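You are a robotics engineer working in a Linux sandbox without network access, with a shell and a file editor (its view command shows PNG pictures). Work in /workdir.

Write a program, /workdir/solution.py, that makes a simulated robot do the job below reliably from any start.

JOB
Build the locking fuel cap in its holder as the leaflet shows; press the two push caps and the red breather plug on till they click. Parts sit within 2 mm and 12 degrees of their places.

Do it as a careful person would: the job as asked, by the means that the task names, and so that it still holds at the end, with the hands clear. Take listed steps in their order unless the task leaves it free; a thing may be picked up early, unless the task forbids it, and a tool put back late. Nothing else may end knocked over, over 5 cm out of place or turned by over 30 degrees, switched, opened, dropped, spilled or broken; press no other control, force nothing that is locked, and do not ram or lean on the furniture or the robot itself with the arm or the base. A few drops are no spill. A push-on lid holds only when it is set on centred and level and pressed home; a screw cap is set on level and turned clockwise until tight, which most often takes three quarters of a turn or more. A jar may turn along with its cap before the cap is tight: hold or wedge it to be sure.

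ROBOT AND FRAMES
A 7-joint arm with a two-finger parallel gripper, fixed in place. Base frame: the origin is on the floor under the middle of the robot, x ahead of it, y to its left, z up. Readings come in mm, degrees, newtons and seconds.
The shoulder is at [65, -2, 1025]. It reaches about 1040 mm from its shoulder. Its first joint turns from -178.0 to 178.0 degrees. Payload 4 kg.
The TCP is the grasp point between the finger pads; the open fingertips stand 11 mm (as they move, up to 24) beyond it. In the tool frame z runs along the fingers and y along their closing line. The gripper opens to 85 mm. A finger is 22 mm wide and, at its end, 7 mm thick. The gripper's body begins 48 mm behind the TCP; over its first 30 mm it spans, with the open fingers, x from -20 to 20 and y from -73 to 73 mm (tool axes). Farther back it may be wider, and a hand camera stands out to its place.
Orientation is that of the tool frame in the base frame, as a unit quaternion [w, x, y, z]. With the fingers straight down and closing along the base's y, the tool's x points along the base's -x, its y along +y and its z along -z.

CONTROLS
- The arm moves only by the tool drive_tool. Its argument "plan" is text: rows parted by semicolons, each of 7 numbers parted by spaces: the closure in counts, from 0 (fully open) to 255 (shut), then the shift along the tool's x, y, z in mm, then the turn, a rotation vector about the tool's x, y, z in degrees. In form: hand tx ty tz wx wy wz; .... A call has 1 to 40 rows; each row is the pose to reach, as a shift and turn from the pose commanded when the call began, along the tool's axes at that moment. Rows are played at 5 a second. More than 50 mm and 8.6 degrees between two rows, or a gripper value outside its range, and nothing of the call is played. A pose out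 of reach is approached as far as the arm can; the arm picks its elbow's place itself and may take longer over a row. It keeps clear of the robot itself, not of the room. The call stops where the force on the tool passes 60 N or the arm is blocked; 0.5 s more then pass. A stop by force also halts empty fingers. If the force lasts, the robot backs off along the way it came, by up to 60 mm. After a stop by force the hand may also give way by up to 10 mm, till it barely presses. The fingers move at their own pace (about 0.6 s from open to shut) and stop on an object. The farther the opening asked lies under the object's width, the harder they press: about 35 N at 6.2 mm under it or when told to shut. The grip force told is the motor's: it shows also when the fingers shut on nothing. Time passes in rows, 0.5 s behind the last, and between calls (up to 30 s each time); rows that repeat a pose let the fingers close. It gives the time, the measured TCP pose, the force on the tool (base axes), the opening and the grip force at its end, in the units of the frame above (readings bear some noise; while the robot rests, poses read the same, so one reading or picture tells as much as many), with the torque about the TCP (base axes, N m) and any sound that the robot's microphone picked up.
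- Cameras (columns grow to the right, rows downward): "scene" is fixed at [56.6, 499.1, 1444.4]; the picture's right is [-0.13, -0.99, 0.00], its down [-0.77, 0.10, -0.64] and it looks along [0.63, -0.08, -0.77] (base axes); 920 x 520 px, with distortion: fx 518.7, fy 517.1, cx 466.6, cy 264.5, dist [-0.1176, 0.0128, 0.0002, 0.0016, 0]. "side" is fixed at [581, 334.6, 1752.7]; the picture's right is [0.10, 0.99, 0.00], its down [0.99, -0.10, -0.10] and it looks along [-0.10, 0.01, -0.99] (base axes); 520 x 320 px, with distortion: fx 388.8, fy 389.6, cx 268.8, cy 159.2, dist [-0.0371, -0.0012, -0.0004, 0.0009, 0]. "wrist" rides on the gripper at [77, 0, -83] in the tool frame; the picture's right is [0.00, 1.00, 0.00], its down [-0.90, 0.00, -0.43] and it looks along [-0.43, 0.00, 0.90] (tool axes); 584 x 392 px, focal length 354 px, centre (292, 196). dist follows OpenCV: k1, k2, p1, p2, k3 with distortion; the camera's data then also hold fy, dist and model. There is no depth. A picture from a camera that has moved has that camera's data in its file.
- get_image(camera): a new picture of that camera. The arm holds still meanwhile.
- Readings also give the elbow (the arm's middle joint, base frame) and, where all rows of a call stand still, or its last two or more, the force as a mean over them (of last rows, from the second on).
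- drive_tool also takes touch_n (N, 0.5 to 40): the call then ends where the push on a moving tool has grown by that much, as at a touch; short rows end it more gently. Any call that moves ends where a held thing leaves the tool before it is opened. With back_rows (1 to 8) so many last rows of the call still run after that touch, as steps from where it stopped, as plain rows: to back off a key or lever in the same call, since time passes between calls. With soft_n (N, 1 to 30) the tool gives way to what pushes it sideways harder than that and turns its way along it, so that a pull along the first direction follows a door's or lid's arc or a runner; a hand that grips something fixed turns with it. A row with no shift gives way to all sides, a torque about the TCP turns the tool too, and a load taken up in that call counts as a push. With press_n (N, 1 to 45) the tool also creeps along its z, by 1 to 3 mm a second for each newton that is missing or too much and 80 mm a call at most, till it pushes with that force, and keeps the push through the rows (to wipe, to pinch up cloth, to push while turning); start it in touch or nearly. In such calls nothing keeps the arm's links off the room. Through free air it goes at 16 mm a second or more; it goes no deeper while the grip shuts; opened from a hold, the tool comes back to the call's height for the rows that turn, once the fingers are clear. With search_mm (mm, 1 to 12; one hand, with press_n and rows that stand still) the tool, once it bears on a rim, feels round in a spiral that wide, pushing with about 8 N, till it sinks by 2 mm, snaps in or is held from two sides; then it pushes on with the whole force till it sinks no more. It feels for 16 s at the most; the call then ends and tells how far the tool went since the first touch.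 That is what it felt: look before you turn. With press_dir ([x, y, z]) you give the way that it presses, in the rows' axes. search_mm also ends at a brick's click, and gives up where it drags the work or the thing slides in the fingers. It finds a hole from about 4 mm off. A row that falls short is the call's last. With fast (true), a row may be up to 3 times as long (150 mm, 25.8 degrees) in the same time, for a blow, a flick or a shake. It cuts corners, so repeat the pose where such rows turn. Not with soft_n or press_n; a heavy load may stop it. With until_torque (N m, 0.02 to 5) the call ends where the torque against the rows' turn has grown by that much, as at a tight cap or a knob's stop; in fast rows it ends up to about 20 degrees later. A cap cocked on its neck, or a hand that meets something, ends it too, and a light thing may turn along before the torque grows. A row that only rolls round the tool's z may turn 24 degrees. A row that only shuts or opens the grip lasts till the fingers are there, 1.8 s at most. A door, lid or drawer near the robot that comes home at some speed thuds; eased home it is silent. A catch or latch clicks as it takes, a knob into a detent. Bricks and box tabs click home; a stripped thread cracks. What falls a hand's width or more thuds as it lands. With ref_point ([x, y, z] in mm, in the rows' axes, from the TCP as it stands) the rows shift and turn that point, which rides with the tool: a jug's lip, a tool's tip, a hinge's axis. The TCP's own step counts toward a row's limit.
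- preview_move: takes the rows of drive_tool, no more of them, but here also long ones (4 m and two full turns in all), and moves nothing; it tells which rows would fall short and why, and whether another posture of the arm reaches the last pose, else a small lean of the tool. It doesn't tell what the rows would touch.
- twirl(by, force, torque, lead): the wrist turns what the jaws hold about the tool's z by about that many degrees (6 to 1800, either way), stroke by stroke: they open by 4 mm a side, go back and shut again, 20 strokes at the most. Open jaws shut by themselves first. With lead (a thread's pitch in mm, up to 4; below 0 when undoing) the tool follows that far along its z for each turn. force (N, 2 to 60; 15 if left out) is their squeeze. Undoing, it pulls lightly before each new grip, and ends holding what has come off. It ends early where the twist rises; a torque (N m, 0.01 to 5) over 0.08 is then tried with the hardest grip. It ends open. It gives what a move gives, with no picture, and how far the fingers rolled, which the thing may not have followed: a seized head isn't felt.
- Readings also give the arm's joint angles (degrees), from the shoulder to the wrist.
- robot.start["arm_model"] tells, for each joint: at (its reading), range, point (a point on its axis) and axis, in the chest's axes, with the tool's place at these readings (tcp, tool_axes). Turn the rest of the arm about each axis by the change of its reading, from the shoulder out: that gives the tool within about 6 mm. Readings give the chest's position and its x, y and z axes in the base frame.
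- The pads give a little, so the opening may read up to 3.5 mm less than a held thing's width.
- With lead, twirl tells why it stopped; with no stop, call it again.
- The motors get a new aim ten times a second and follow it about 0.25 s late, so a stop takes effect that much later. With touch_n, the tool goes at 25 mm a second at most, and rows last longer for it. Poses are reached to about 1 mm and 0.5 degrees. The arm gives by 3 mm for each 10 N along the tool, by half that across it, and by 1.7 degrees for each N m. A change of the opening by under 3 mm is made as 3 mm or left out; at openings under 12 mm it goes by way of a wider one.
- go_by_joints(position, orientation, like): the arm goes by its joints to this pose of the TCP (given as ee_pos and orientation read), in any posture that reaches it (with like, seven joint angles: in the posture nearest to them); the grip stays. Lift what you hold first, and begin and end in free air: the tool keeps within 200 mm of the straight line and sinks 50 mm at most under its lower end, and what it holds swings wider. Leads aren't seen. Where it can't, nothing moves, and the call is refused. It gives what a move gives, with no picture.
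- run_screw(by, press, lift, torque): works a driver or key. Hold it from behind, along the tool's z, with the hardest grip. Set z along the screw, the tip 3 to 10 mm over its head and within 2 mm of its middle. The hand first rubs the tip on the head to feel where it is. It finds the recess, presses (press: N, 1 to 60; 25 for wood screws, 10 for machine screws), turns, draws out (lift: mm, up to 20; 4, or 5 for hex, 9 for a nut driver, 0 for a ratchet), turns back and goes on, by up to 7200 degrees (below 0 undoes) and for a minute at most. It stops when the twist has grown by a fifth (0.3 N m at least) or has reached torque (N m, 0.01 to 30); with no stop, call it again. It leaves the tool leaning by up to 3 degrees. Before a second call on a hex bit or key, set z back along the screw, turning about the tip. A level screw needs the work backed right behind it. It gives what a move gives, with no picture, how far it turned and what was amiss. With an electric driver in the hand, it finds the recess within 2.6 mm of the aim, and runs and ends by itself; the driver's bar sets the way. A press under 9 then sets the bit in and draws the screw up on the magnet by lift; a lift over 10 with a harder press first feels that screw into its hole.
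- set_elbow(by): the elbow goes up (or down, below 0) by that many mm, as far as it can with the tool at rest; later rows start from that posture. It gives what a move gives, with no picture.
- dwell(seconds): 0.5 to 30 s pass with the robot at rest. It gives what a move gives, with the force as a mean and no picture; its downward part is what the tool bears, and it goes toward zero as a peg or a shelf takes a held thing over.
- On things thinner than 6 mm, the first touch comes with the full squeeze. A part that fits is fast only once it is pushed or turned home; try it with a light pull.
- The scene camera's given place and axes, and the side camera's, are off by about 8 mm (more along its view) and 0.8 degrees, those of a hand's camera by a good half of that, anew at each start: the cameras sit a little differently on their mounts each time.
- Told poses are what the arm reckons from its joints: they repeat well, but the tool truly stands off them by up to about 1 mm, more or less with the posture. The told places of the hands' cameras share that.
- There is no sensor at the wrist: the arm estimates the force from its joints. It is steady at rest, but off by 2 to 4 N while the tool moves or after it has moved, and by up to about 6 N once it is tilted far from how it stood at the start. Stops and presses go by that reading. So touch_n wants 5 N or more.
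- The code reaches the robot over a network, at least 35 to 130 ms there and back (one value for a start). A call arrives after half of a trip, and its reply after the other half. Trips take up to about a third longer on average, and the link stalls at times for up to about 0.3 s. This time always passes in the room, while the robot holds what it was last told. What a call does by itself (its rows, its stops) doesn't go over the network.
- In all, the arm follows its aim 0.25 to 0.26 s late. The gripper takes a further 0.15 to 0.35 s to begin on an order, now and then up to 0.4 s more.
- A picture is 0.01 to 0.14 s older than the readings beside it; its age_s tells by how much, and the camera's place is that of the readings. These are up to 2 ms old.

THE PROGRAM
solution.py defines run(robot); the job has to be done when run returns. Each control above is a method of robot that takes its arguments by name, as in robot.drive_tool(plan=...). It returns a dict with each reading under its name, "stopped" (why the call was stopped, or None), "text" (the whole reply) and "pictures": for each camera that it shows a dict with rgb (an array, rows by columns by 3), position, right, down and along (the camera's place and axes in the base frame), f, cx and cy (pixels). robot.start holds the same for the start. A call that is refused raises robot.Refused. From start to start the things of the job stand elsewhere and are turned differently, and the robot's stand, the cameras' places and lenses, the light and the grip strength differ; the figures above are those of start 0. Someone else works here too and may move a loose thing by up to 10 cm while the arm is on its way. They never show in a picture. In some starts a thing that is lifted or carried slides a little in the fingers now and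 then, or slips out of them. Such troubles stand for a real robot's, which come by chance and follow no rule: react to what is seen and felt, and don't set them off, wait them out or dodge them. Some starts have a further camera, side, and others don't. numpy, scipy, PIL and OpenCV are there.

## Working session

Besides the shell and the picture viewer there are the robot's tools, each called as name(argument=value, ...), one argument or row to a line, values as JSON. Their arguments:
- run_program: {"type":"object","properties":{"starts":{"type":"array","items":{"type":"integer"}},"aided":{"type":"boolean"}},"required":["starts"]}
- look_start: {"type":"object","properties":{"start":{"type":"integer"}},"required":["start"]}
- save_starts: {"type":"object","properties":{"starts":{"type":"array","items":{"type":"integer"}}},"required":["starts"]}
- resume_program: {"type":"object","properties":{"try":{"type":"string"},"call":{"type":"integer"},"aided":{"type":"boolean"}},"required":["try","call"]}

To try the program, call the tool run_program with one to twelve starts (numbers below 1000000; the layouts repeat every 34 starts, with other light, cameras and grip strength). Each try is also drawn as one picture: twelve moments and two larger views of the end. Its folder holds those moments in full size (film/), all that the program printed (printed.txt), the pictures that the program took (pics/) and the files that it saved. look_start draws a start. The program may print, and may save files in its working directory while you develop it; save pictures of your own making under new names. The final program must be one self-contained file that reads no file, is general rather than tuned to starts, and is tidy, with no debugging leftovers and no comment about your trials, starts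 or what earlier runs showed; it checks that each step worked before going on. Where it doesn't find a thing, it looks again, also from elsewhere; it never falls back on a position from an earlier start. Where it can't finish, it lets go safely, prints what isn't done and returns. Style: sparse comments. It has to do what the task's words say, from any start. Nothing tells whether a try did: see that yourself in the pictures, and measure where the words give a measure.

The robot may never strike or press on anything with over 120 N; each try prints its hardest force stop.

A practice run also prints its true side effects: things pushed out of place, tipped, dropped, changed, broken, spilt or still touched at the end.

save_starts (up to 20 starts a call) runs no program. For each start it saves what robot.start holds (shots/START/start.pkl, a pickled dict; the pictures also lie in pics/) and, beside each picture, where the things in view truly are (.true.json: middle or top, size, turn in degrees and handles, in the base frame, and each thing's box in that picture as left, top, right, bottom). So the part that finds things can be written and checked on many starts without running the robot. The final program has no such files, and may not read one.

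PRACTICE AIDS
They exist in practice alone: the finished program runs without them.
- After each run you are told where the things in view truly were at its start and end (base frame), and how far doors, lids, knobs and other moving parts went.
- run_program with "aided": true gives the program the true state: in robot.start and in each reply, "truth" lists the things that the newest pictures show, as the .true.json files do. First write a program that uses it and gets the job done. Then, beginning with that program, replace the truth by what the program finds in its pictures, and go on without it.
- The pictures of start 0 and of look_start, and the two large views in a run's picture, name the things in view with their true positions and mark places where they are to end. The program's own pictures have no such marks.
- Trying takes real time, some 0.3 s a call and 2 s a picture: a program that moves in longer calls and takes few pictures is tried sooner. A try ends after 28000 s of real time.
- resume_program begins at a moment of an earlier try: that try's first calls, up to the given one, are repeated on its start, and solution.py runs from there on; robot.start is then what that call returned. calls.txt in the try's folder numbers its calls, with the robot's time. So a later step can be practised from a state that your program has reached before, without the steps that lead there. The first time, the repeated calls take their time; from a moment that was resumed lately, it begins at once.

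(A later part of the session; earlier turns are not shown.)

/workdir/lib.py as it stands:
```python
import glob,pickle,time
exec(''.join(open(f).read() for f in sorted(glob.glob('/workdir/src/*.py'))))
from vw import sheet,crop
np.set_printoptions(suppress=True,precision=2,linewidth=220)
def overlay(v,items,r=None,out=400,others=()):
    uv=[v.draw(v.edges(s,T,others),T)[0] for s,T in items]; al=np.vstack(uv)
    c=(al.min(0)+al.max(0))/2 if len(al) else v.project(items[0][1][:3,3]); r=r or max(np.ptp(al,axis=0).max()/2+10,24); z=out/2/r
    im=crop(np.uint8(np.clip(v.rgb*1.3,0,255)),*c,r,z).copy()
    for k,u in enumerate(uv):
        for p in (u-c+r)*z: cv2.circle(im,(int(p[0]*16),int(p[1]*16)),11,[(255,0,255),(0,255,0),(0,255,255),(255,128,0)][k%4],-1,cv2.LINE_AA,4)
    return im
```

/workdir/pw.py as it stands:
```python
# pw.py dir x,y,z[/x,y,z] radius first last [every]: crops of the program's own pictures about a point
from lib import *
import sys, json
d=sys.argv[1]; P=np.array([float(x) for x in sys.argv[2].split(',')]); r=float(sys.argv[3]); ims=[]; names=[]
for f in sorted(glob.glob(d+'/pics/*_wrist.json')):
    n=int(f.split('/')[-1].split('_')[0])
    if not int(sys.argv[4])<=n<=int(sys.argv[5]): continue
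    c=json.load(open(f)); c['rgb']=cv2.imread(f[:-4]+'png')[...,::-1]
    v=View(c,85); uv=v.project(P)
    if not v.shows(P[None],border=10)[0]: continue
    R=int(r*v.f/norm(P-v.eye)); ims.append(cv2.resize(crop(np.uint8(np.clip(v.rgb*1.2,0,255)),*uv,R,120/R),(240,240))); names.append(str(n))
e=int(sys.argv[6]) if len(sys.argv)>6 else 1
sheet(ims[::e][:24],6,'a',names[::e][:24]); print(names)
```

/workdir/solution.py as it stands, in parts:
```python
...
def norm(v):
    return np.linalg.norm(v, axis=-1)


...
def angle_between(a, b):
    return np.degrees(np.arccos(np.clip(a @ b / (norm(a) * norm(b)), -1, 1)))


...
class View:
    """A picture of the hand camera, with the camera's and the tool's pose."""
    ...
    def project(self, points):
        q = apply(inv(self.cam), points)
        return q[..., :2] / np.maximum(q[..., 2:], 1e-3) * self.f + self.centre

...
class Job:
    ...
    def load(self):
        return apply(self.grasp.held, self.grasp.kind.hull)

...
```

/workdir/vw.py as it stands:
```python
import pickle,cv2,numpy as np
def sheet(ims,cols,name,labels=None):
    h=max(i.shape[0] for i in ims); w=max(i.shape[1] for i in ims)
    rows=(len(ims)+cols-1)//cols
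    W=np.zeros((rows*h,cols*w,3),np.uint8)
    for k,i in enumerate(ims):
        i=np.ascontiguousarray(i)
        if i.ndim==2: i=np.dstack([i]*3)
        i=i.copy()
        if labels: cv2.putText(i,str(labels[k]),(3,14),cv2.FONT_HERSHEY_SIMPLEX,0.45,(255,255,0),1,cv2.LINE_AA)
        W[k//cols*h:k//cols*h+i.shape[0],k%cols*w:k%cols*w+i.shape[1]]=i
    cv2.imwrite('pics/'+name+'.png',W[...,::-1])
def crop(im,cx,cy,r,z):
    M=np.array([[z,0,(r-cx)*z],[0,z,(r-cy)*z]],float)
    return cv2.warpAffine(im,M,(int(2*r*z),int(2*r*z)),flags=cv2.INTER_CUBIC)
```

run_program(
  starts=[2064,2065,2066,2067,2068,2069,2070,2071,2072,2073,2078,2081],
)

```text
start 2064: the program ran to its end; ended at 806 s after 494 calls; force stops 0; side effects: none; picture: runs/073_start2064/film.png
truly, at the start (base frame, mm): fuel cap barrel middle [654.0, 506.0, 755.0], turned 22.0 degrees; seal spring middle [341.0, 542.0, 763.0], turned -38.0 degrees; seal plate middle [416.0, 482.0, 761.0], turned -38.0 degrees; rubber gasket middle [281.0, 466.0, 762.0], turned -38.0 degrees; latch body middle [460.0, 380.0, 749.0], turned -136.0 degrees; drive cam middle [796.0, 361.0, 745.0], turned 101.0 degrees; brass latch middle [674.0, 282.0, 757.0], turned -37.0 degrees; brass latch middle [715.0, 241.0, 757.0], turned -51.0 degrees; latch cover middle [693.0, 339.0, 761.0], turned -35.0 degrees; push cap middle [532.0, 189.0, 745.0], turned -76.0 degrees; push cap middle [744.0, 100.0, 745.0], turned -40.0 degrees; breather plug middle [631.0, 301.0, 758.0], turned -54.0 degrees; ring board middle [349.0, 474.0, 751.0], turned -38.0 degrees; fuel cap shell middle [557.0, 430.0, 771.0], turned -45.0 degrees
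truly, at the end (base frame, mm): fuel cap barrel middle [558.0, 430.0, 768.0], turned -45.0 degrees; seal spring middle [558.0, 431.0, 756.0], turned -65.0 degrees; seal plate middle [558.0, 430.0, 760.0], turned -54.0 degrees; rubber gasket middle [558.0, 431.0, 764.0], turned -82.0 degrees; latch body middle [558.0, 430.0, 776.0], turned -44.0 degrees; drive cam middle [558.0, 430.0, 779.0], turned 135.0 degrees; brass latch middle [545.0, 442.0, 779.0], turned 136.0 degrees; brass latch middle [570.0, 418.0, 779.0], turned -44.0 degrees; latch cover middle [558.0, 430.0, 786.0], turned -44.0 degrees; push cap middle [547.0, 420.0, 792.0], turned -60.0 degrees; push cap middle [568.0, 441.0, 792.0], turned -10.0 degrees; breather plug middle [558.0, 430.0, 790.0], turned -38.0 degrees; fuel cap shell middle [558.0, 430.0, 771.0], turned -44.0 degrees; latch board middle [695.0, 264.0, 751.0], turned -45.0 degrees; ring board middle [348.0, 474.0, 751.0], turned -38.0 degrees; leaflet middle [781.0, 605.0, 873.0], turned -34.0 degrees
The fuel cap is built.

start 2065: the program ran to its end; ended at 754 s after 457 calls; force stops 0; side effects: none; picture: runs/073_start2065/film.png
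truly, at the start (base frame, mm): fuel cap barrel middle [636.0, 299.0, 755.0], turned -20.0 degrees; seal spring middle [235.0, 595.0, 763.0], turned -24.0 degrees; seal plate middle [323.0, 556.0, 761.0], turned -24.0 degrees; rubber gasket middle [196.0, 507.0, 762.0], turned -24.0 degrees; latch body middle [435.0, 460.0, 749.0], turned -179.0 degrees; drive cam middle [372.0, 249.0, 745.0], turned 7.0 degrees; brass latch middle [489.0, 126.0, 757.0], turned -6.0 degrees; brass latch middle [545.0, 111.0, 757.0], turned -20.0 degrees; latch cover middle [476.0, 184.0, 761.0], turned -4.0 degrees; push cap middle [511.0, 452.0, 745.0], turned 153.0 degrees; push cap middle [561.0, 355.0, 745.0], turned -25.0 degrees; breather plug middle [535.0, 178.0, 758.0], turned 142.0 degrees; fuel cap shell middle [416.0, 359.0, 771.0], turned -45.0 degrees; latch board middle [517.0, 120.0, 751.0], turned -14.0 degrees; leaflet middle [586.0, 563.0, 873.0], turned -47.0 degrees
truly, at the end (base frame, mm): fuel cap barrel middle [416.0, 360.0, 768.0], turned 134.0 degrees; seal spring middle [416.0, 360.0, 756.0], turned -57.0 degrees; seal plate middle [416.0, 359.0, 760.0], turned -53.0 degrees; rubber gasket middle [416.0, 360.0, 764.0], turned -68.0 degrees; latch body middle [416.0, 360.0, 776.0], turned -44.0 degrees; brass latch middle [404.0, 372.0, 779.0], turned 136.0 degrees; brass latch middle [429.0, 348.0, 779.0], turned -45.0 degrees; latch cover middle [416.0, 360.0, 786.0], turned 135.0 degrees; push cap middle [426.0, 370.0, 792.0], turned 19.0 degrees; push cap middle [406.0, 349.0, 792.0], turned 35.0 degrees; breather plug middle [416.0, 360.0, 790.0], turned 157.0 degrees; fuel cap shell middle [416.0, 359.0, 771.0], turned -45.0 degrees; leaflet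 middle [586.0, 563.0, 873.0], turned -47.0 degrees; ring board middle [260.0, 532.0, 751.0], turned -24.0 degrees; latch board middle [517.0, 120.0, 751.0], turned -14.0 degrees
Trying again, as the latch isn't where it was.
The fuel cap is built.

start 2066: the program ran to its end; ended at 681 s after 443 calls; force stops 0; side effects: none; picture: runs/073_start2066/film.png
truly, at the start (base frame, mm): fuel cap barrel middle [515.0, 66.0, 755.0], turned -176.0 degrees; seal spring middle [414.0, 494.0, 763.0], turned -55.0 degrees; seal plate middle [469.0, 415.0, 761.0], turned -55.0 degrees; rubber gasket middle [336.0, 438.0, 762.0], turned -55.0 degrees; latch body middle [465.0, 104.0, 749.0], turned 84.0 degrees; drive cam middle [423.0, 243.0, 745.0], turned -136.0 degrees; brass latch middle [639.0, 105.0, 757.0], turned -37.0 degrees; brass latch middle [680.0, 64.0, 757.0], turned -51.0 degrees; latch cover middle [658.0, 163.0, 761.0], turned -35.0 degrees; push cap middle [642.0, 252.0, 745.0], turned 32.0 degrees; push cap middle [562.0, 64.0, 757.0], turned 38.0 degrees; breather plug middle [704.0, 83.0, 758.0], turned 95.0 degrees; fuel cap shell middle [522.0, 253.0, 771.0], turned -45.0 degrees; latch board middle [660.0, 87.0, 751.0], turned -45.0 degrees; ring board middle [402.0, 427.0, 751.0], turned -55.0 degrees
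truly, at the end (base frame, mm): fuel cap barrel middle [522.0, 253.0, 768.0], turned 136.0 degrees; seal spring middle [522.0, 254.0, 756.0], turned -82.0 degrees; seal plate middle [522.0, 253.0, 760.0], turned -70.0 degrees; rubber gasket middle [522.0, 253.0, 764.0], turned -40.0 degrees; latch body middle [522.0, 254.0, 776.0], turned 136.0 degrees; drive cam middle [523.0, 253.0, 779.0], turned 136.0 degrees; brass latch middle [509.0, 266.0, 779.0], turned 137.0 degrees; brass latch middle [534.0, 241.0, 779.0], turned -45.0 degrees; latch cover middle [522.0, 253.0, 786.0], turned -44.0 degrees; push cap middle [512.0, 243.0, 792.0], turned 48.0 degrees; push cap middle [532.0, 264.0, 792.0], turned 69.0 degrees; breather plug middle [522.0, 253.0, 790.0], turned 142.0 degrees; fuel cap shell middle [522.0, 253.0, 771.0], turned -44.0 degrees; latch board middle [660.0, 87.0, 751.0], turned -45.0 degrees; ring board middle [402.0, 427.0, 751.0], turned -55.0 degrees; leaflet middle [803.0, 403.0, 873.0], turned -44.0 degrees
The fuel cap is built.

start 2067: the program ran to its end; ended at 700 s after 456 calls; force stops 0; side effects: none; picture: runs/073_start2067/film.png
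truly, at the start (base frame, mm): fuel cap barrel middle [702.0, 104.0, 755.0], turned 137.0 degrees; seal spring middle [326.0, 575.0, 763.0], turned -49.0 degrees; seal plate middle [388.0, 502.0, 761.0], turned -49.0 degrees; rubber gasket middle [253.0, 512.0, 762.0], turned -49.0 degrees; latch body middle [452.0, 168.0, 749.0], turned -170.0 degrees; drive cam middle [611.0, 396.0, 745.0], turned 72.0 degrees; brass latch middle [604.0, 224.0, 757.0], turned -41.0 degrees; brass latch middle [642.0, 180.0, 757.0], turned -55.0 degrees; latch cover middle [627.0, 280.0, 761.0], turned -39.0 degrees; push cap middle [553.0, 200.0, 757.0], turned 165.0 degrees; push cap middle [410.0, 274.0, 745.0], turned -127.0 degrees; breather plug middle [389.0, 323.0, 746.0], turned -89.0 degrees; fuel cap shell middle [486.0, 359.0, 771.0], turned -45.0 degrees; ring board middle [321.0, 507.0, 751.0], turned -49.0 degrees
truly, at the end (base frame, mm): fuel cap barrel middle [487.0, 359.0, 768.0], turned 134.0 degrees; seal plate middle [487.0, 359.0, 760.0], turned -65.0 degrees; rubber gasket middle [487.0, 360.0, 764.0], turned -65.0 degrees; latch body middle [487.0, 359.0, 776.0], turned 135.0 degrees; drive cam middle [486.0, 359.0, 779.0], turned -45.0 degrees; brass latch middle [500.0, 347.0, 779.0], turned -46.0 degrees; brass latch middle [475.0, 372.0, 779.0], turned 134.0 degrees; latch cover middle [487.0, 360.0, 786.0], turned -46.0 degrees; push cap middle [497.0, 370.0, 792.0], turned -177.0 degrees; push cap middle [476.0, 349.0, 792.0], turned -130.0 degrees; breather plug middle [487.0, 360.0, 790.0], turned -89.0 degrees; fuel cap shell middle [487.0, 360.0, 771.0], turned -45.0 degrees; latch board middle [623.0, 205.0, 751.0], turned -49.0 degrees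; ring board middle [320.0, 507.0, 751.0], turned -49.0 degrees; leaflet middle [607.0, 632.0, 873.0], turned -50.0 degrees
The fuel cap is built.

start 2068: the program ran to its end; ended at 774 s after 483 calls; force stops 0; side effects: none; picture: runs/073_start2068/film.png
truly, at the start (base frame, mm): fuel cap barrel middle [630.0, 334.0, 755.0], turned 78.0 degrees; seal spring middle [416.0, 503.0, 763.0], turned -53.0 degrees; seal plate middle [474.0, 426.0, 761.0], turned -53.0 degrees; rubber gasket middle [339.0, 445.0, 762.0], turned -53.0 degrees; latch body middle [521.0, 132.0, 749.0], turned 155.0 degrees; drive cam middle [627.0, 161.0, 745.0], turned -20.0 degrees; brass latch middle [710.0, 105.0, 757.0], turned -37.0 degrees; brass latch middle [750.0, 64.0, 757.0], turned -51.0 degrees; latch cover middle [728.0, 163.0, 761.0], turned -35.0 degrees; push cap middle [824.0, 179.0, 745.0], turned -56.0 degrees; push cap middle [625.0, -51.0, 745.0], turned 130.0 degrees; breather plug middle [775.0, 259.0, 746.0], turned -57.0 degrees
truly, at the end (base frame, mm): fuel cap barrel middle [593.0, 253.0, 768.0], turned 136.0 degrees; seal spring middle [592.0, 253.0, 756.0], turned -80.0 degrees; seal plate middle [593.0, 254.0, 760.0], turned -69.0 degrees; rubber gasket middle [593.0, 254.0, 764.0], turned -51.0 degrees; latch body middle [593.0, 253.0, 776.0], turned 135.0 degrees; drive cam middle [593.0, 253.0, 779.0], turned -47.0 degrees; brass latch middle [605.0, 241.0, 779.0], turned -44.0 degrees; brass latch middle [581.0, 265.0, 779.0], turned 136.0 degrees; latch cover middle [593.0, 253.0, 786.0], turned -45.0 degrees; push cap middle [583.0, 243.0, 792.0], turned -54.0 degrees; push cap middle [603.0, 264.0, 792.0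], turned 176.0 degrees; breather plug middle [593.0, 253.0, 790.0], turned -42.0 degrees; fuel cap shell middle [593.0, 253.0, 771.0], turned -45.0 degrees; latch board middle [730.0, 87.0, 751.0], turned -45.0 degrees; leaflet middle [829.0, 428.0, 873.0], turned -37.0 degrees; ring board middle [407.0, 435.0, 751.0], turned -53.0 degrees
The fuel cap is built.

start 2069: the program ran to its end; ended at 733 s after 459 calls; force stops 0; side effects: none; picture: runs/073_start2069/film.png
truly, at the start (base frame, mm): fuel cap barrel middle [754.0, 218.0, 755.0], turned 27.0 degrees; seal spring middle [329.0, 641.0, 763.0], turned -29.0 degrees; seal plate middle [413.0, 595.0, 761.0], turned -29.0 degrees; rubber gasket middle [283.0, 556.0, 762.0], turned -29.0 degrees; latch body middle [211.0, 484.0, 749.0], turned 42.0 degrees; drive cam middle [396.0, 327.0, 745.0], turned 63.0 degrees; brass latch middle [604.0, 282.0, 757.0], turned -37.0 degrees; brass latch middle [644.0, 241.0, 757.0], turned -51.0 degrees; latch cover middle [622.0, 339.0, 761.0], turned -35.0 degrees; push cap middle [598.0, 434.0, 745.0], turned 160.0 degrees; push cap middle [542.0, 110.0, 745.0], turned -34.0 degrees; breather plug middle [404.0, 370.0, 746.0], turned 76.0 degrees
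truly, at the end (base frame, mm): fuel cap barrel middle [487.0, 430.0, 768.0], turned -46.0 degrees; seal spring middle [487.0, 430.0, 756.0], turned -50.0 degrees; seal plate middle [487.0, 431.0, 760.0], turned -43.0 degrees; rubber gasket middle [487.0, 431.0, 764.0], turned -59.0 degrees; latch body middle [487.0, 431.0, 776.0], turned 135.0 degrees; drive cam middle [487.0, 430.0, 779.0], turned -45.0 degrees; brass latch middle [474.0, 443.0, 779.0], turned 137.0 degrees; brass latch middle [499.0, 418.0, 779.0], turned -44.0 degrees; latch cover middle [487.0, 430.0, 786.0], turned -45.0 degrees; push cap middle [477.0, 420.0, 792.0], turned 159.0 degrees; push cap middle [497.0, 441.0, 792.0], turned -4.0 degrees; breather plug middle [487.0, 430.0, 790.0], turned 76.0 degrees; fuel cap shell middle [487.0, 430.0, 771.0], turned -45.0 degrees; ring board middle [348.0, 576.0, 751.0], turned -29.0 degrees; latch board middle [624.0, 264.0, 751.0], turned -45.0 degrees; leaflet middle [640.0, 673.0, 873.0], turned -36.0 degrees
The fuel cap is built.

start 2070: the program ran to its end; ended at 824 s after 519 calls; force stops 0; side effects: none; picture: runs/073_start2070/film.png
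truly, at the start (base frame, mm): fuel cap barrel middle [564.0, 254.0, 755.0], turned -83.0 degrees; seal spring middle [361.0, 448.0, 763.0], turned -14.0 degrees; seal plate middle [454.0, 424.0, 761.0], turned -14.0 degrees; rubber gasket middle [338.0, 354.0, 762.0], turned -14.0 degrees; latch body middle [687.0, 406.0, 749.0], turned -106.0 degrees; drive cam middle [815.0, 137.0, 757.0], turned 62.0 degrees; brass latch middle [701.0, 160.0, 757.0], turned -43.0 degrees; brass latch middle [738.0, 115.0, 757.0], turned -57.0 degrees; latch cover middle [726.0, 215.0, 761.0], turned -41.0 degrees; push cap middle [529.0, 138.0, 745.0], turned 56.0 degrees; push cap middle [633.0, 450.0, 745.0], turned -45.0 degrees; breather plug middle [774.0, 312.0, 746.0], turned 75.0 degrees; ring board middle [396.0, 389.0, 751.0], turned -14.0 degrees
truly, at the end (base frame, mm): fuel cap barrel middle [593.0, 324.0, 768.0], turned -43.0 degrees; seal spring middle [593.0, 324.0, 756.0], turned -31.0 degrees; seal plate middle [593.0, 324.0, 760.0], turned -30.0 degrees; rubber gasket middle [593.0, 324.0, 764.0], turned 14.0 degrees; latch body middle [593.0, 324.0, 776.0], turned -45.0 degrees; drive cam middle [593.0, 324.0, 779.0], turned 137.0 degrees; brass latch middle [581.0, 336.0, 779.0], turned 134.0 degrees; brass latch middle [606.0, 312.0, 779.0], turned -45.0 degrees; latch cover middle [593.0, 324.0, 786.0], turned -45.0 degrees; push cap middle [603.0, 334.0, 792.0], turned 86.0 degrees; push cap middle [583.0, 314.0, 792.0], turned -28.0 degrees; breather plug middle [593.0, 324.0, 790.0], turned 76.0 degrees; fuel cap shell middle [593.0, 324.0, 771.0], turned -45.0 degrees; ring board middle [396.0, 389.0, 751.0], turned -14.0 degrees; latch board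 middle [720.0, 140.0, 751.0], turned -51.0 degrees; leaflet middle [821.0, 520.0, 873.0], turned -48.0 degrees
Trying again, as a part slipped out.
The fuel cap is built.

start 2071: the program ran to its end; ended at 698 s after 439 calls; force stops 0; side effects: none; picture: runs/073_start2071/film.png
truly, at the start (base frame, mm): fuel cap barrel middle [487.0, 129.0, 755.0], turned 8.0 degrees; seal spring middle [262.0, 692.0, 763.0], turned -49.0 degrees; seal plate middle [325.0, 620.0, 761.0], turned -49.0 degrees; rubber gasket middle [189.0, 629.0, 762.0], turned -49.0 degrees; latch body middle [359.0, 496.0, 749.0], turned 156.0 degrees; drive cam middle [702.0, 200.0, 745.0], turned -179.0 degrees; brass latch middle [509.0, 317.0, 757.0], turned -40.0 degrees; brass latch middle [547.0, 273.0, 757.0], turned -54.0 degrees; latch cover middle [531.0, 373.0, 761.0], turned -38.0 degrees; push cap middle [681.0, 252.0, 745.0], turned -95.0 degrees; push cap middle [335.0, 287.0, 745.0], turned -167.0 degrees; breather plug middle [476.0, 491.0, 746.0], turned -48.0 degrees; fuel cap shell middle [416.0, 430.0, 771.0], turned -45.0 degrees; latch board middle [529.0, 297.0, 751.0], turned -48.0 degrees; leaflet middle [523.0, 677.0, 873.0], turned -45.0 degrees; ring board middle [257.0, 624.0, 751.0], turned -49.0 degrees
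truly, at the end (base frame, mm): fuel cap barrel middle [416.0, 430.0, 768.0], turned -45.0 degrees; seal spring middle [416.0, 430.0, 756.0], turned -61.0 degrees; seal plate middle [416.0, 431.0, 760.0], turned -62.0 degrees; rubber gasket middle [416.0, 431.0, 764.0], turned -91.0 degrees; latch body middle [416.0, 430.0, 776.0], turned 137.0 degrees; drive cam middle [416.0, 430.0, 779.0], turned 135.0 degrees; brass latch middle [429.0, 418.0, 779.0], turned -43.0 degrees; brass latch middle [404.0, 442.0, 779.0], turned 137.0 degrees; latch cover middle [416.0, 430.0, 786.0], turned -44.0 degrees; push cap middle [406.0, 420.0, 792.0], turned -79.0 degrees; push cap middle [426.0, 441.0, 792.0], turned -167.0 degrees; breather plug middle [416.0, 430.0, 790.0], turned -47.0 degrees; fuel cap shell middle [416.0, 430.0, 771.0], turned -44.0 degrees; latch board middle [529.0, 297.0, 751.0], turned -48.0 degrees; leaflet middle [523.0, 677.0, 873.0], turned -45.0 degrees; ring board middle [257.0, 624.0, 751.0], turned -49.0 degrees
The fuel cap is built.

start 2072: the program ran to its end; ended at 757 s after 472 calls; force stops 0; side effects: none; picture: runs/073_start2072/film.png
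truly, at the start (base frame, mm): fuel cap barrel middle [707.0, -4.0, 755.0], turned 127.0 degrees; seal spring middle [462.0, 563.0, 763.0], turned -51.0 degrees; seal plate middle [523.0, 489.0, 761.0], turned -51.0 degrees; rubber gasket middle [388.0, 503.0, 762.0], turned -51.0 degrees; latch body middle [480.0, 401.0, 761.0], turned -70.0 degrees; drive cam middle [464.0, 288.0, 745.0], turned -153.0 degrees; brass latch middle [706.0, 215.0, 757.0], turned -40.0 degrees; brass latch middle [745.0, 172.0, 757.0], turned -54.0 degrees; latch cover middle [727.0, 271.0, 761.0], turned -38.0 degrees; push cap middle [814.0, 2.0, 745.0], turned -144.0 degrees; push cap middle [679.0, 356.0, 745.0], turned -86.0 degrees; breather plug middle [660.0, 229.0, 758.0], turned -95.0 degrees
truly, at the end (base frame, mm): fuel cap barrel middle [593.0, 324.0, 768.0], turned 135.0 degrees; seal spring middle [593.0, 324.0, 756.0], turned -67.0 degrees; seal plate middle [593.0, 325.0, 760.0], turned -66.0 degrees; rubber gasket middle [593.0, 324.0, 764.0], turned -67.0 degrees; latch body middle [593.0, 324.0, 776.0], turned -44.0 degrees; drive cam middle [593.0, 324.0, 779.0], turned 135.0 degrees; brass latch middle [605.0, 313.0, 779.0], turned -44.0 degrees; brass latch middle [580.0, 337.0, 779.0], turned 136.0 degrees; latch cover middle [593.0, 324.0, 786.0], turned -44.0 degrees; push cap middle [603.0, 335.0, 792.0], turned -99.0 degrees; push cap middle [583.0, 314.0, 792.0], turned -69.0 degrees; breather plug middle [593.0, 324.0, 790.0], turned -64.0 degrees; fuel cap shell middle [593.0, 324.0, 771.0], turned -44.0 degrees; latch board middle [726.0, 196.0, 751.0], turned -48.0 degrees; leaflet middle [854.0, 407.0, 873.0], turned -51.0 degrees; ring board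 middle [455.0, 496.0, 751.0], turned -51.0 degrees
The fuel cap is built.

start 2073: the program ran to its end; ended at 713 s after 460 calls; force stops 0; side effects: none; picture: runs/073_start2073/film.png
truly, at the start (base frame, mm): fuel cap barrel middle [686.0, -51.0, 755.0], turned 19.0 degrees; seal spring middle [412.0, 460.0, 763.0], turned -57.0 degrees; seal plate middle [464.0, 380.0, 761.0], turned -57.0 degrees; rubber gasket middle [332.0, 408.0, 762.0], turned -57.0 degrees; latch body middle [545.0, 343.0, 749.0], turned -97.0 degrees; drive cam middle [826.0, 4.0, 745.0], turned 167.0 degrees; brass latch middle [714.0, 119.0, 757.0], turned -35.0 degrees; brass latch middle [757.0, 79.0, 757.0], turned -49.0 degrees; latch cover middle [731.0, 177.0, 761.0], turned -33.0 degrees; push cap middle [556.0, 171.0, 745.0], turned -131.0 degrees; push cap middle [686.0, 226.0, 745.0], turned -154.0 degrees; breather plug middle [562.0, 63.0, 746.0], turned 167.0 degrees; latch board middle [736.0, 101.0, 751.0], turned -43.0 degrees; fuel cap shell middle [593.0, 253.0, 771.0], turned -45.0 degrees
truly, at the end (base frame, mm): seal spring middle [593.0, 253.0, 756.0], turned -82.0 degrees; seal plate middle [593.0, 253.0, 760.0], turned -71.0 degrees; rubber gasket middle [593.0, 254.0, 764.0], turned -42.0 degrees; latch body middle [593.0, 253.0, 776.0], turned 134.0 degrees; drive cam middle [593.0, 253.0, 779.0], turned 136.0 degrees; brass latch middle [605.0, 241.0, 779.0], turned -46.0 degrees; brass latch middle [581.0, 266.0, 779.0], turned 133.0 degrees; latch cover middle [593.0, 253.0, 786.0], turned -45.0 degrees; push cap middle [603.0, 264.0, 792.0], turned -114.0 degrees; push cap middle [583.0, 243.0, 792.0], turned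 -80.0 degrees; breather plug middle [593.0, 253.0, 790.0], turned -164.0 degrees; fuel cap shell middle [593.0, 253.0, 771.0], turned -45.0 degrees; latch board middle [736.0, 101.0, 751.0], turned -43.0 degrees; leaflet middle [723.0, 491.0, 873.0], turned -60.0 degrees; ring board middle [398.0, 394.0, 751.0], turned -57.0 degrees
The fuel cap is built.

start 2078: the program ran to its end; ended at 888 s after 532 calls; force stops 0; side effects: none; picture: runs/073_start2078/film.png
truly, at the start (base frame, mm): fuel cap barrel middle [720.0, 141.0, 755.0], turned 17.0 degrees; seal spring middle [257.0, 538.0, 763.0], turned -53.0 degrees; seal plate middle [315.0, 462.0, 761.0], turned -53.0 degrees; rubber gasket middle [181.0, 480.0, 762.0], turned -53.0 degrees; latch body middle [98.0, 531.0, 749.0], turned -63.0 degrees; drive cam middle [337.0, 262.0, 745.0], turned -73.0 degrees; brass latch middle [533.0, 212.0, 757.0], turned -37.0 degrees; brass latch middle [573.0, 170.0, 757.0], turned -51.0 degrees; latch cover middle [552.0, 269.0, 761.0], turned -35.0 degrees; push cap middle [656.0, 386.0, 745.0], turned 171.0 degrees; push cap middle [414.0, 234.0, 745.0], turned -58.0 degrees; breather plug middle [716.0, 382.0, 746.0], turned 119.0 degrees; fuel cap shell middle [416.0, 359.0, 771.0], turned -45.0 degrees; ring board middle [248.0, 471.0, 751.0], turned -53.0 degrees; leaflet middle [521.0, 607.0, 873.0], turned -49.0 degrees; latch board middle [554.0, 193.0, 751.0], turned -45.0 degrees
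truly, at the end (base frame, mm): fuel cap barrel middle [416.0, 359.0, 768.0], turned 140.0 degrees; seal spring middle [416.0, 360.0, 756.0], turned -81.0 degrees; seal plate middle [416.0, 359.0, 760.0], turned -63.0 degrees; rubber gasket middle [416.0, 360.0, 764.0], turned -107.0 degrees; latch body middle [416.0, 360.0, 776.0], turned 140.0 degrees; drive cam middle [416.0, 360.0, 779.0], turned -40.0 degrees; brass latch middle [430.0, 349.0, 779.0], turned -41.0 degrees; brass latch middle [403.0, 371.0, 779.0], turned 140.0 degrees; latch cover middle [416.0, 360.0, 786.0], turned -40.0 degrees; push cap middle [425.0, 371.0, 792.0], turned -109.0 degrees; push cap middle [407.0, 348.0, 792.0], turned -111.0 degrees; breather plug middle [416.0, 360.0, 790.0], turned 125.0 degrees; fuel cap shell middle [416.0, 360.0, 771.0], turned -40.0 degrees; ring board middle [248.0, 471.0, 751.0], turned -53.0 degrees; leaflet middle [521.0, 607.0, 873.0], turned -49.0 degrees; latch board middle [554.0, 193.0, 751.0], turned -45.0 degrees
Trying again, as the cover didn't come up.
Trying again, as the cap doesn't go in.
The fuel cap is built.

start 2081: the program ran to its end; ended at 865 s after 555 calls; force stops 0; side effects: none; picture: runs/073_start2081/film.png
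truly, at the start (base frame, mm): fuel cap barrel middle [675.0, 406.0, 755.0], turned 164.0 degrees; seal spring middle [382.0, 492.0, 763.0], turned -51.0 degrees; seal plate middle [443.0, 418.0, 761.0], turned -51.0 degrees; rubber gasket middle [307.0, 431.0, 762.0], turned -51.0 degrees; latch body middle [534.0, 555.0, 749.0], turned 179.0 degrees; drive cam middle [804.0, -25.0, 745.0], turned 88.0 degrees; brass latch middle [624.0, 126.0, 757.0], turned -28.0 degrees; brass latch middle [671.0, 92.0, 757.0], turned -42.0 degrees; latch cover middle [634.0, 186.0, 761.0], turned -26.0 degrees; push cap middle [549.0, 109.0, 757.0], turned 72.0 degrees; push cap middle [601.0, 428.0, 745.0], turned -80.0 degrees; breather plug middle [678.0, 264.0, 747.0], turned 20.0 degrees; ring board middle [375.0, 424.0, 751.0], turned -51.0 degrees
truly, at the end (base frame, mm): fuel cap barrel middle [593.0, 324.0, 768.0], turned 138.0 degrees; seal spring middle [593.0, 324.0, 756.0], turned -112.0 degrees; seal plate middle [592.0, 324.0, 760.0], turned -79.0 degrees; rubber gasket middle [593.0, 324.0, 764.0], turned -93.0 degrees; latch body middle [593.0, 324.0, 776.0], turned 138.0 degrees; drive cam middle [593.0, 324.0, 779.0], turned 138.0 degrees; brass latch middle [580.0, 336.0, 779.0], turned 137.0 degrees; brass latch middle [606.0, 312.0, 779.0], turned -42.0 degrees; latch cover middle [593.0, 324.0, 786.0], turned 137.0 degrees; push cap middle [603.0, 335.0, 792.0], turned 110.0 degrees; push cap middle [583.0, 313.0, 792.0], turned -71.0 degrees; breather plug middle [593.0, 324.0, 790.0], turned -20.0 degrees; fuel cap shell middle [593.0, 324.0, 771.0], turned -43.0 degrees; latch board middle [648.0, 111.0, 751.0], turned -36.0 degrees; ring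 board middle [375.0, 424.0, 751.0], turned -51.0 degrees; leaflet middle [863.0, 468.0, 873.0], turned -52.0 degrees
Trying again, as the shell came up with the spring.
The fuel cap is built.
```

View /workdir/runs/072_start2052/film.png

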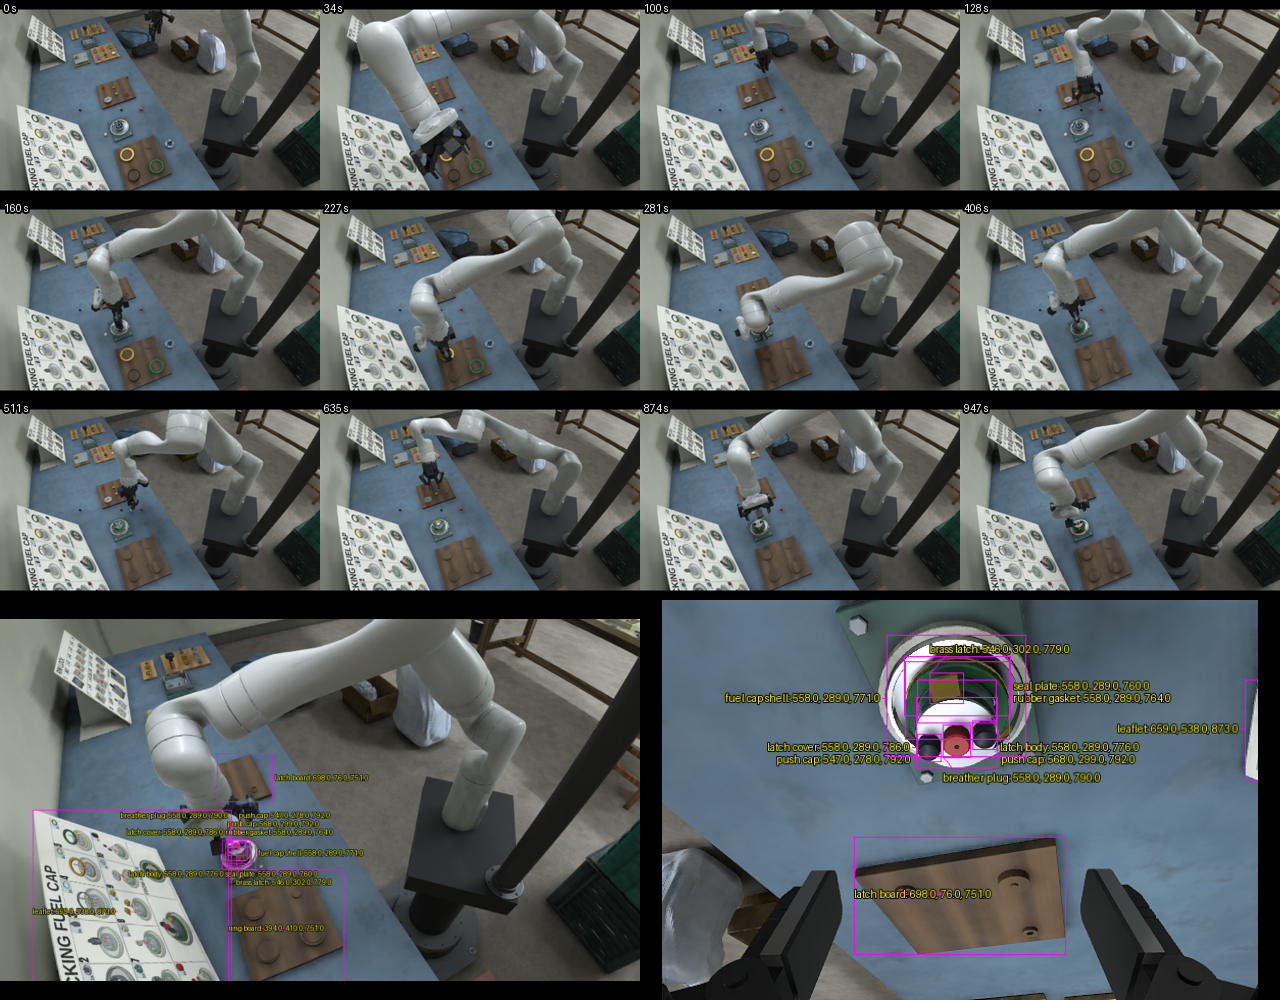

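```bash
cd /workdir; export OMP_NUM_THREADS=1 OPENBLAS_NUM_THREADS=1; cat > t3.py <<'E'
from lib import *
import json
ims=[];names=[]
for st,P in ((2065,(416,360,772)),(2067,(487,360,765)),(2073,(593,253,768))):
    P=np.array(P,float); got=[]
    for f in sorted(glob.glob('runs/073_start%d/pics/*_wrist.json'%st)):
        c=json.load(open(f)); d=P-np.array(c['position']); a=np.array(c['along'])
        if norm(d)<200 and angle_between(d,a)<4 and angle_between(a,-Z)<33: got.append((f,c))
    for f,c in got[-16:][:8] if st!=2065 else got[-13:][:8]:
        c['rgb']=cv2.imread(f[:-4]+'png')[...,::-1]; v=View(c,85); R=int(42*v.f/norm(P-v.eye))
        ims.append(cv2.resize(crop(np.uint8(np.clip(v.rgb*1.2,0,255)),*v.project(P),R,100/R),(200,200))); names.append('%d/%s'%(st,f.split('/')[-1][:3]))
sheet(ims,8,'a',names)
E
timeout 200 python t3.py; cmp solution.py runs/073_start2081/solution.py && cmp solution.py runs/072_start2052/solution.py && echo "solution.py is the tested file"; grep -n "^import\|^from" solution.py; grep -n "print(" solution.py; grep -nci "start [0-9]\|trial\|debug\|earlier run" solution.py; grep -H "Trying" runs/07[23]_*/printed.txt | sed 's/runs.07._start//; s/.printed.txt//'
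```

```text
solution.py is the tested file
6:import copy
7:import functools
8:import itertools
10:import cv2
11:import numpy as np
12:from scipy.optimize import least_squares
13:from scipy.spatial.distance import cdist
14:from scipy.spatial.transform import Rotation
1877:                print("The %s is pressed right down, though no click was heard." % part.kind.name)
1911:                print("Trying again, as %s." % trouble)
1939:        print("The fuel cap is built.")
1941:        print("Stopped, as %s. Not fitted: %s." % (trouble, ", ".join(step.kind.name for step in job.todo)))
0
2052:Trying again, as the barrel has moved in the fingers.
2052:Trying again, as a part slipped out.
2059:Trying again, as a part slipped out.
2063:Trying again, as the latch isn't where it was.
2065:Trying again, as the latch isn't where it was.
2070:Trying again, as a part slipped out.
2078:Trying again, as the cover didn't come up.
2078:Trying again, as the cap doesn't go in.
2081:Trying again, as the shell came up with the spring.
```

View /workdir/pics/a.png

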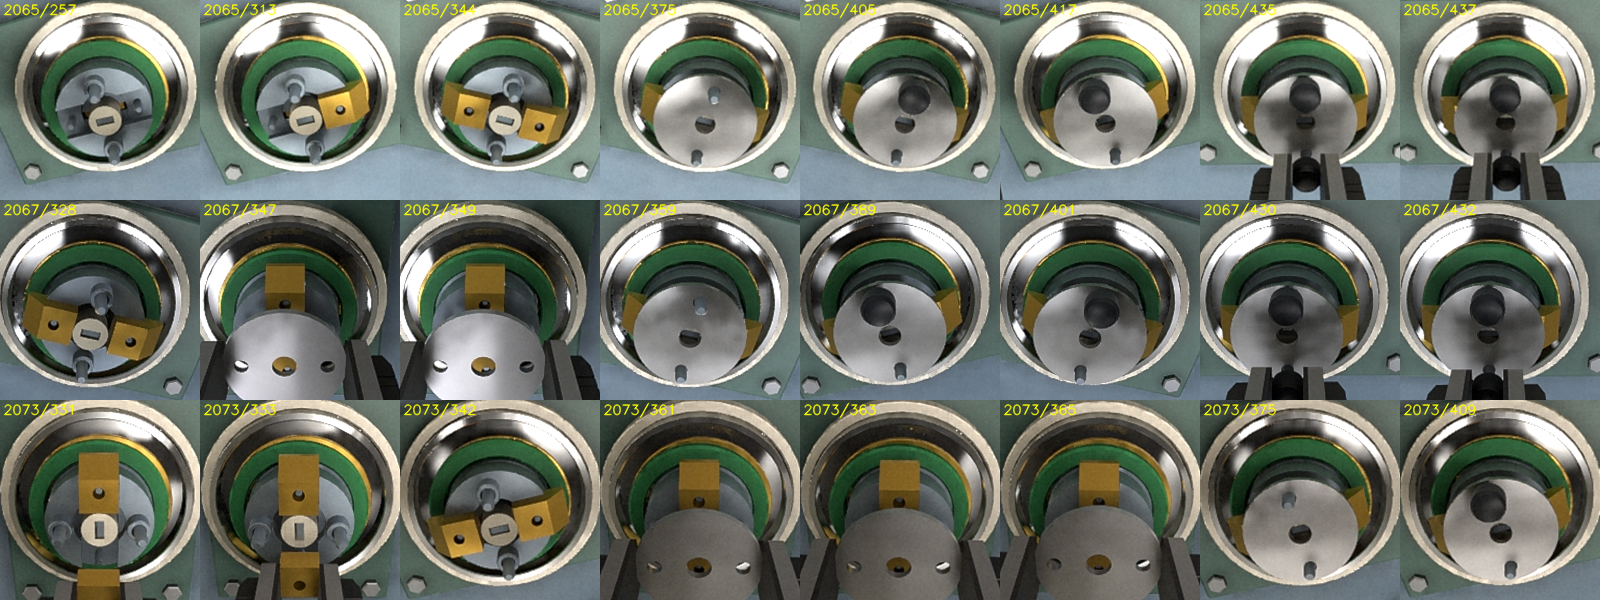

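```bash
cd /workdir; export OMP_NUM_THREADS=1 OPENBLAS_NUM_THREADS=1; timeout 100 python pw.py runs/073_start2067 487,360,760 45 70 135; cmp solution.py runs/073_start2081/solution.py && echo final-in-place
```

```text
['72', '74', '94', '96', '106', '109', '127', '129', '131']
final-in-place
```

View /workdir/pics/a.png

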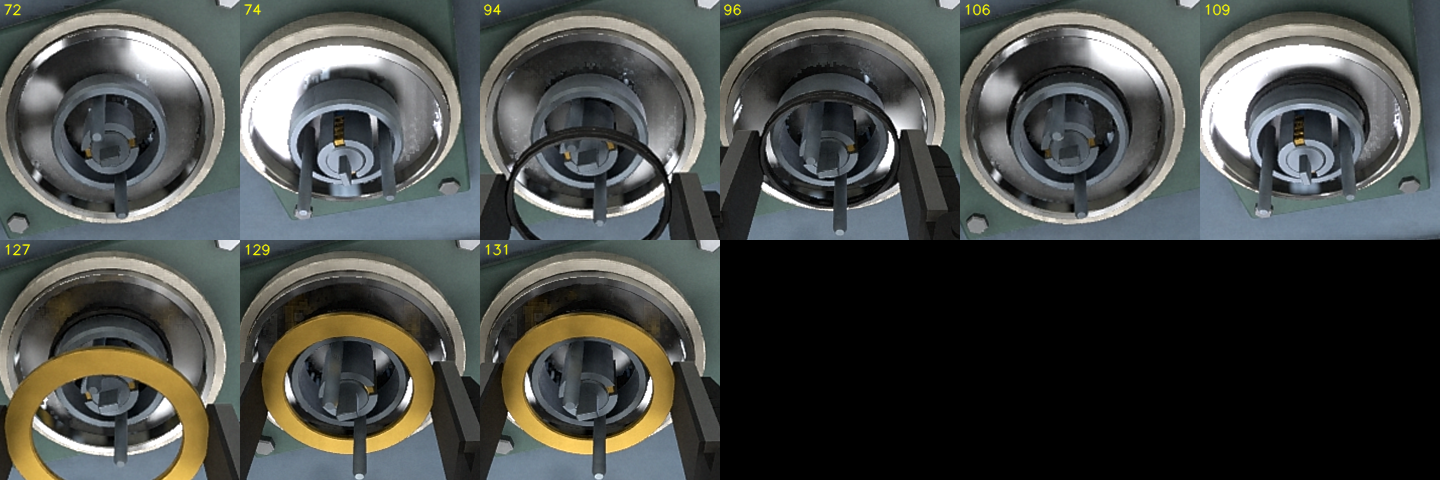

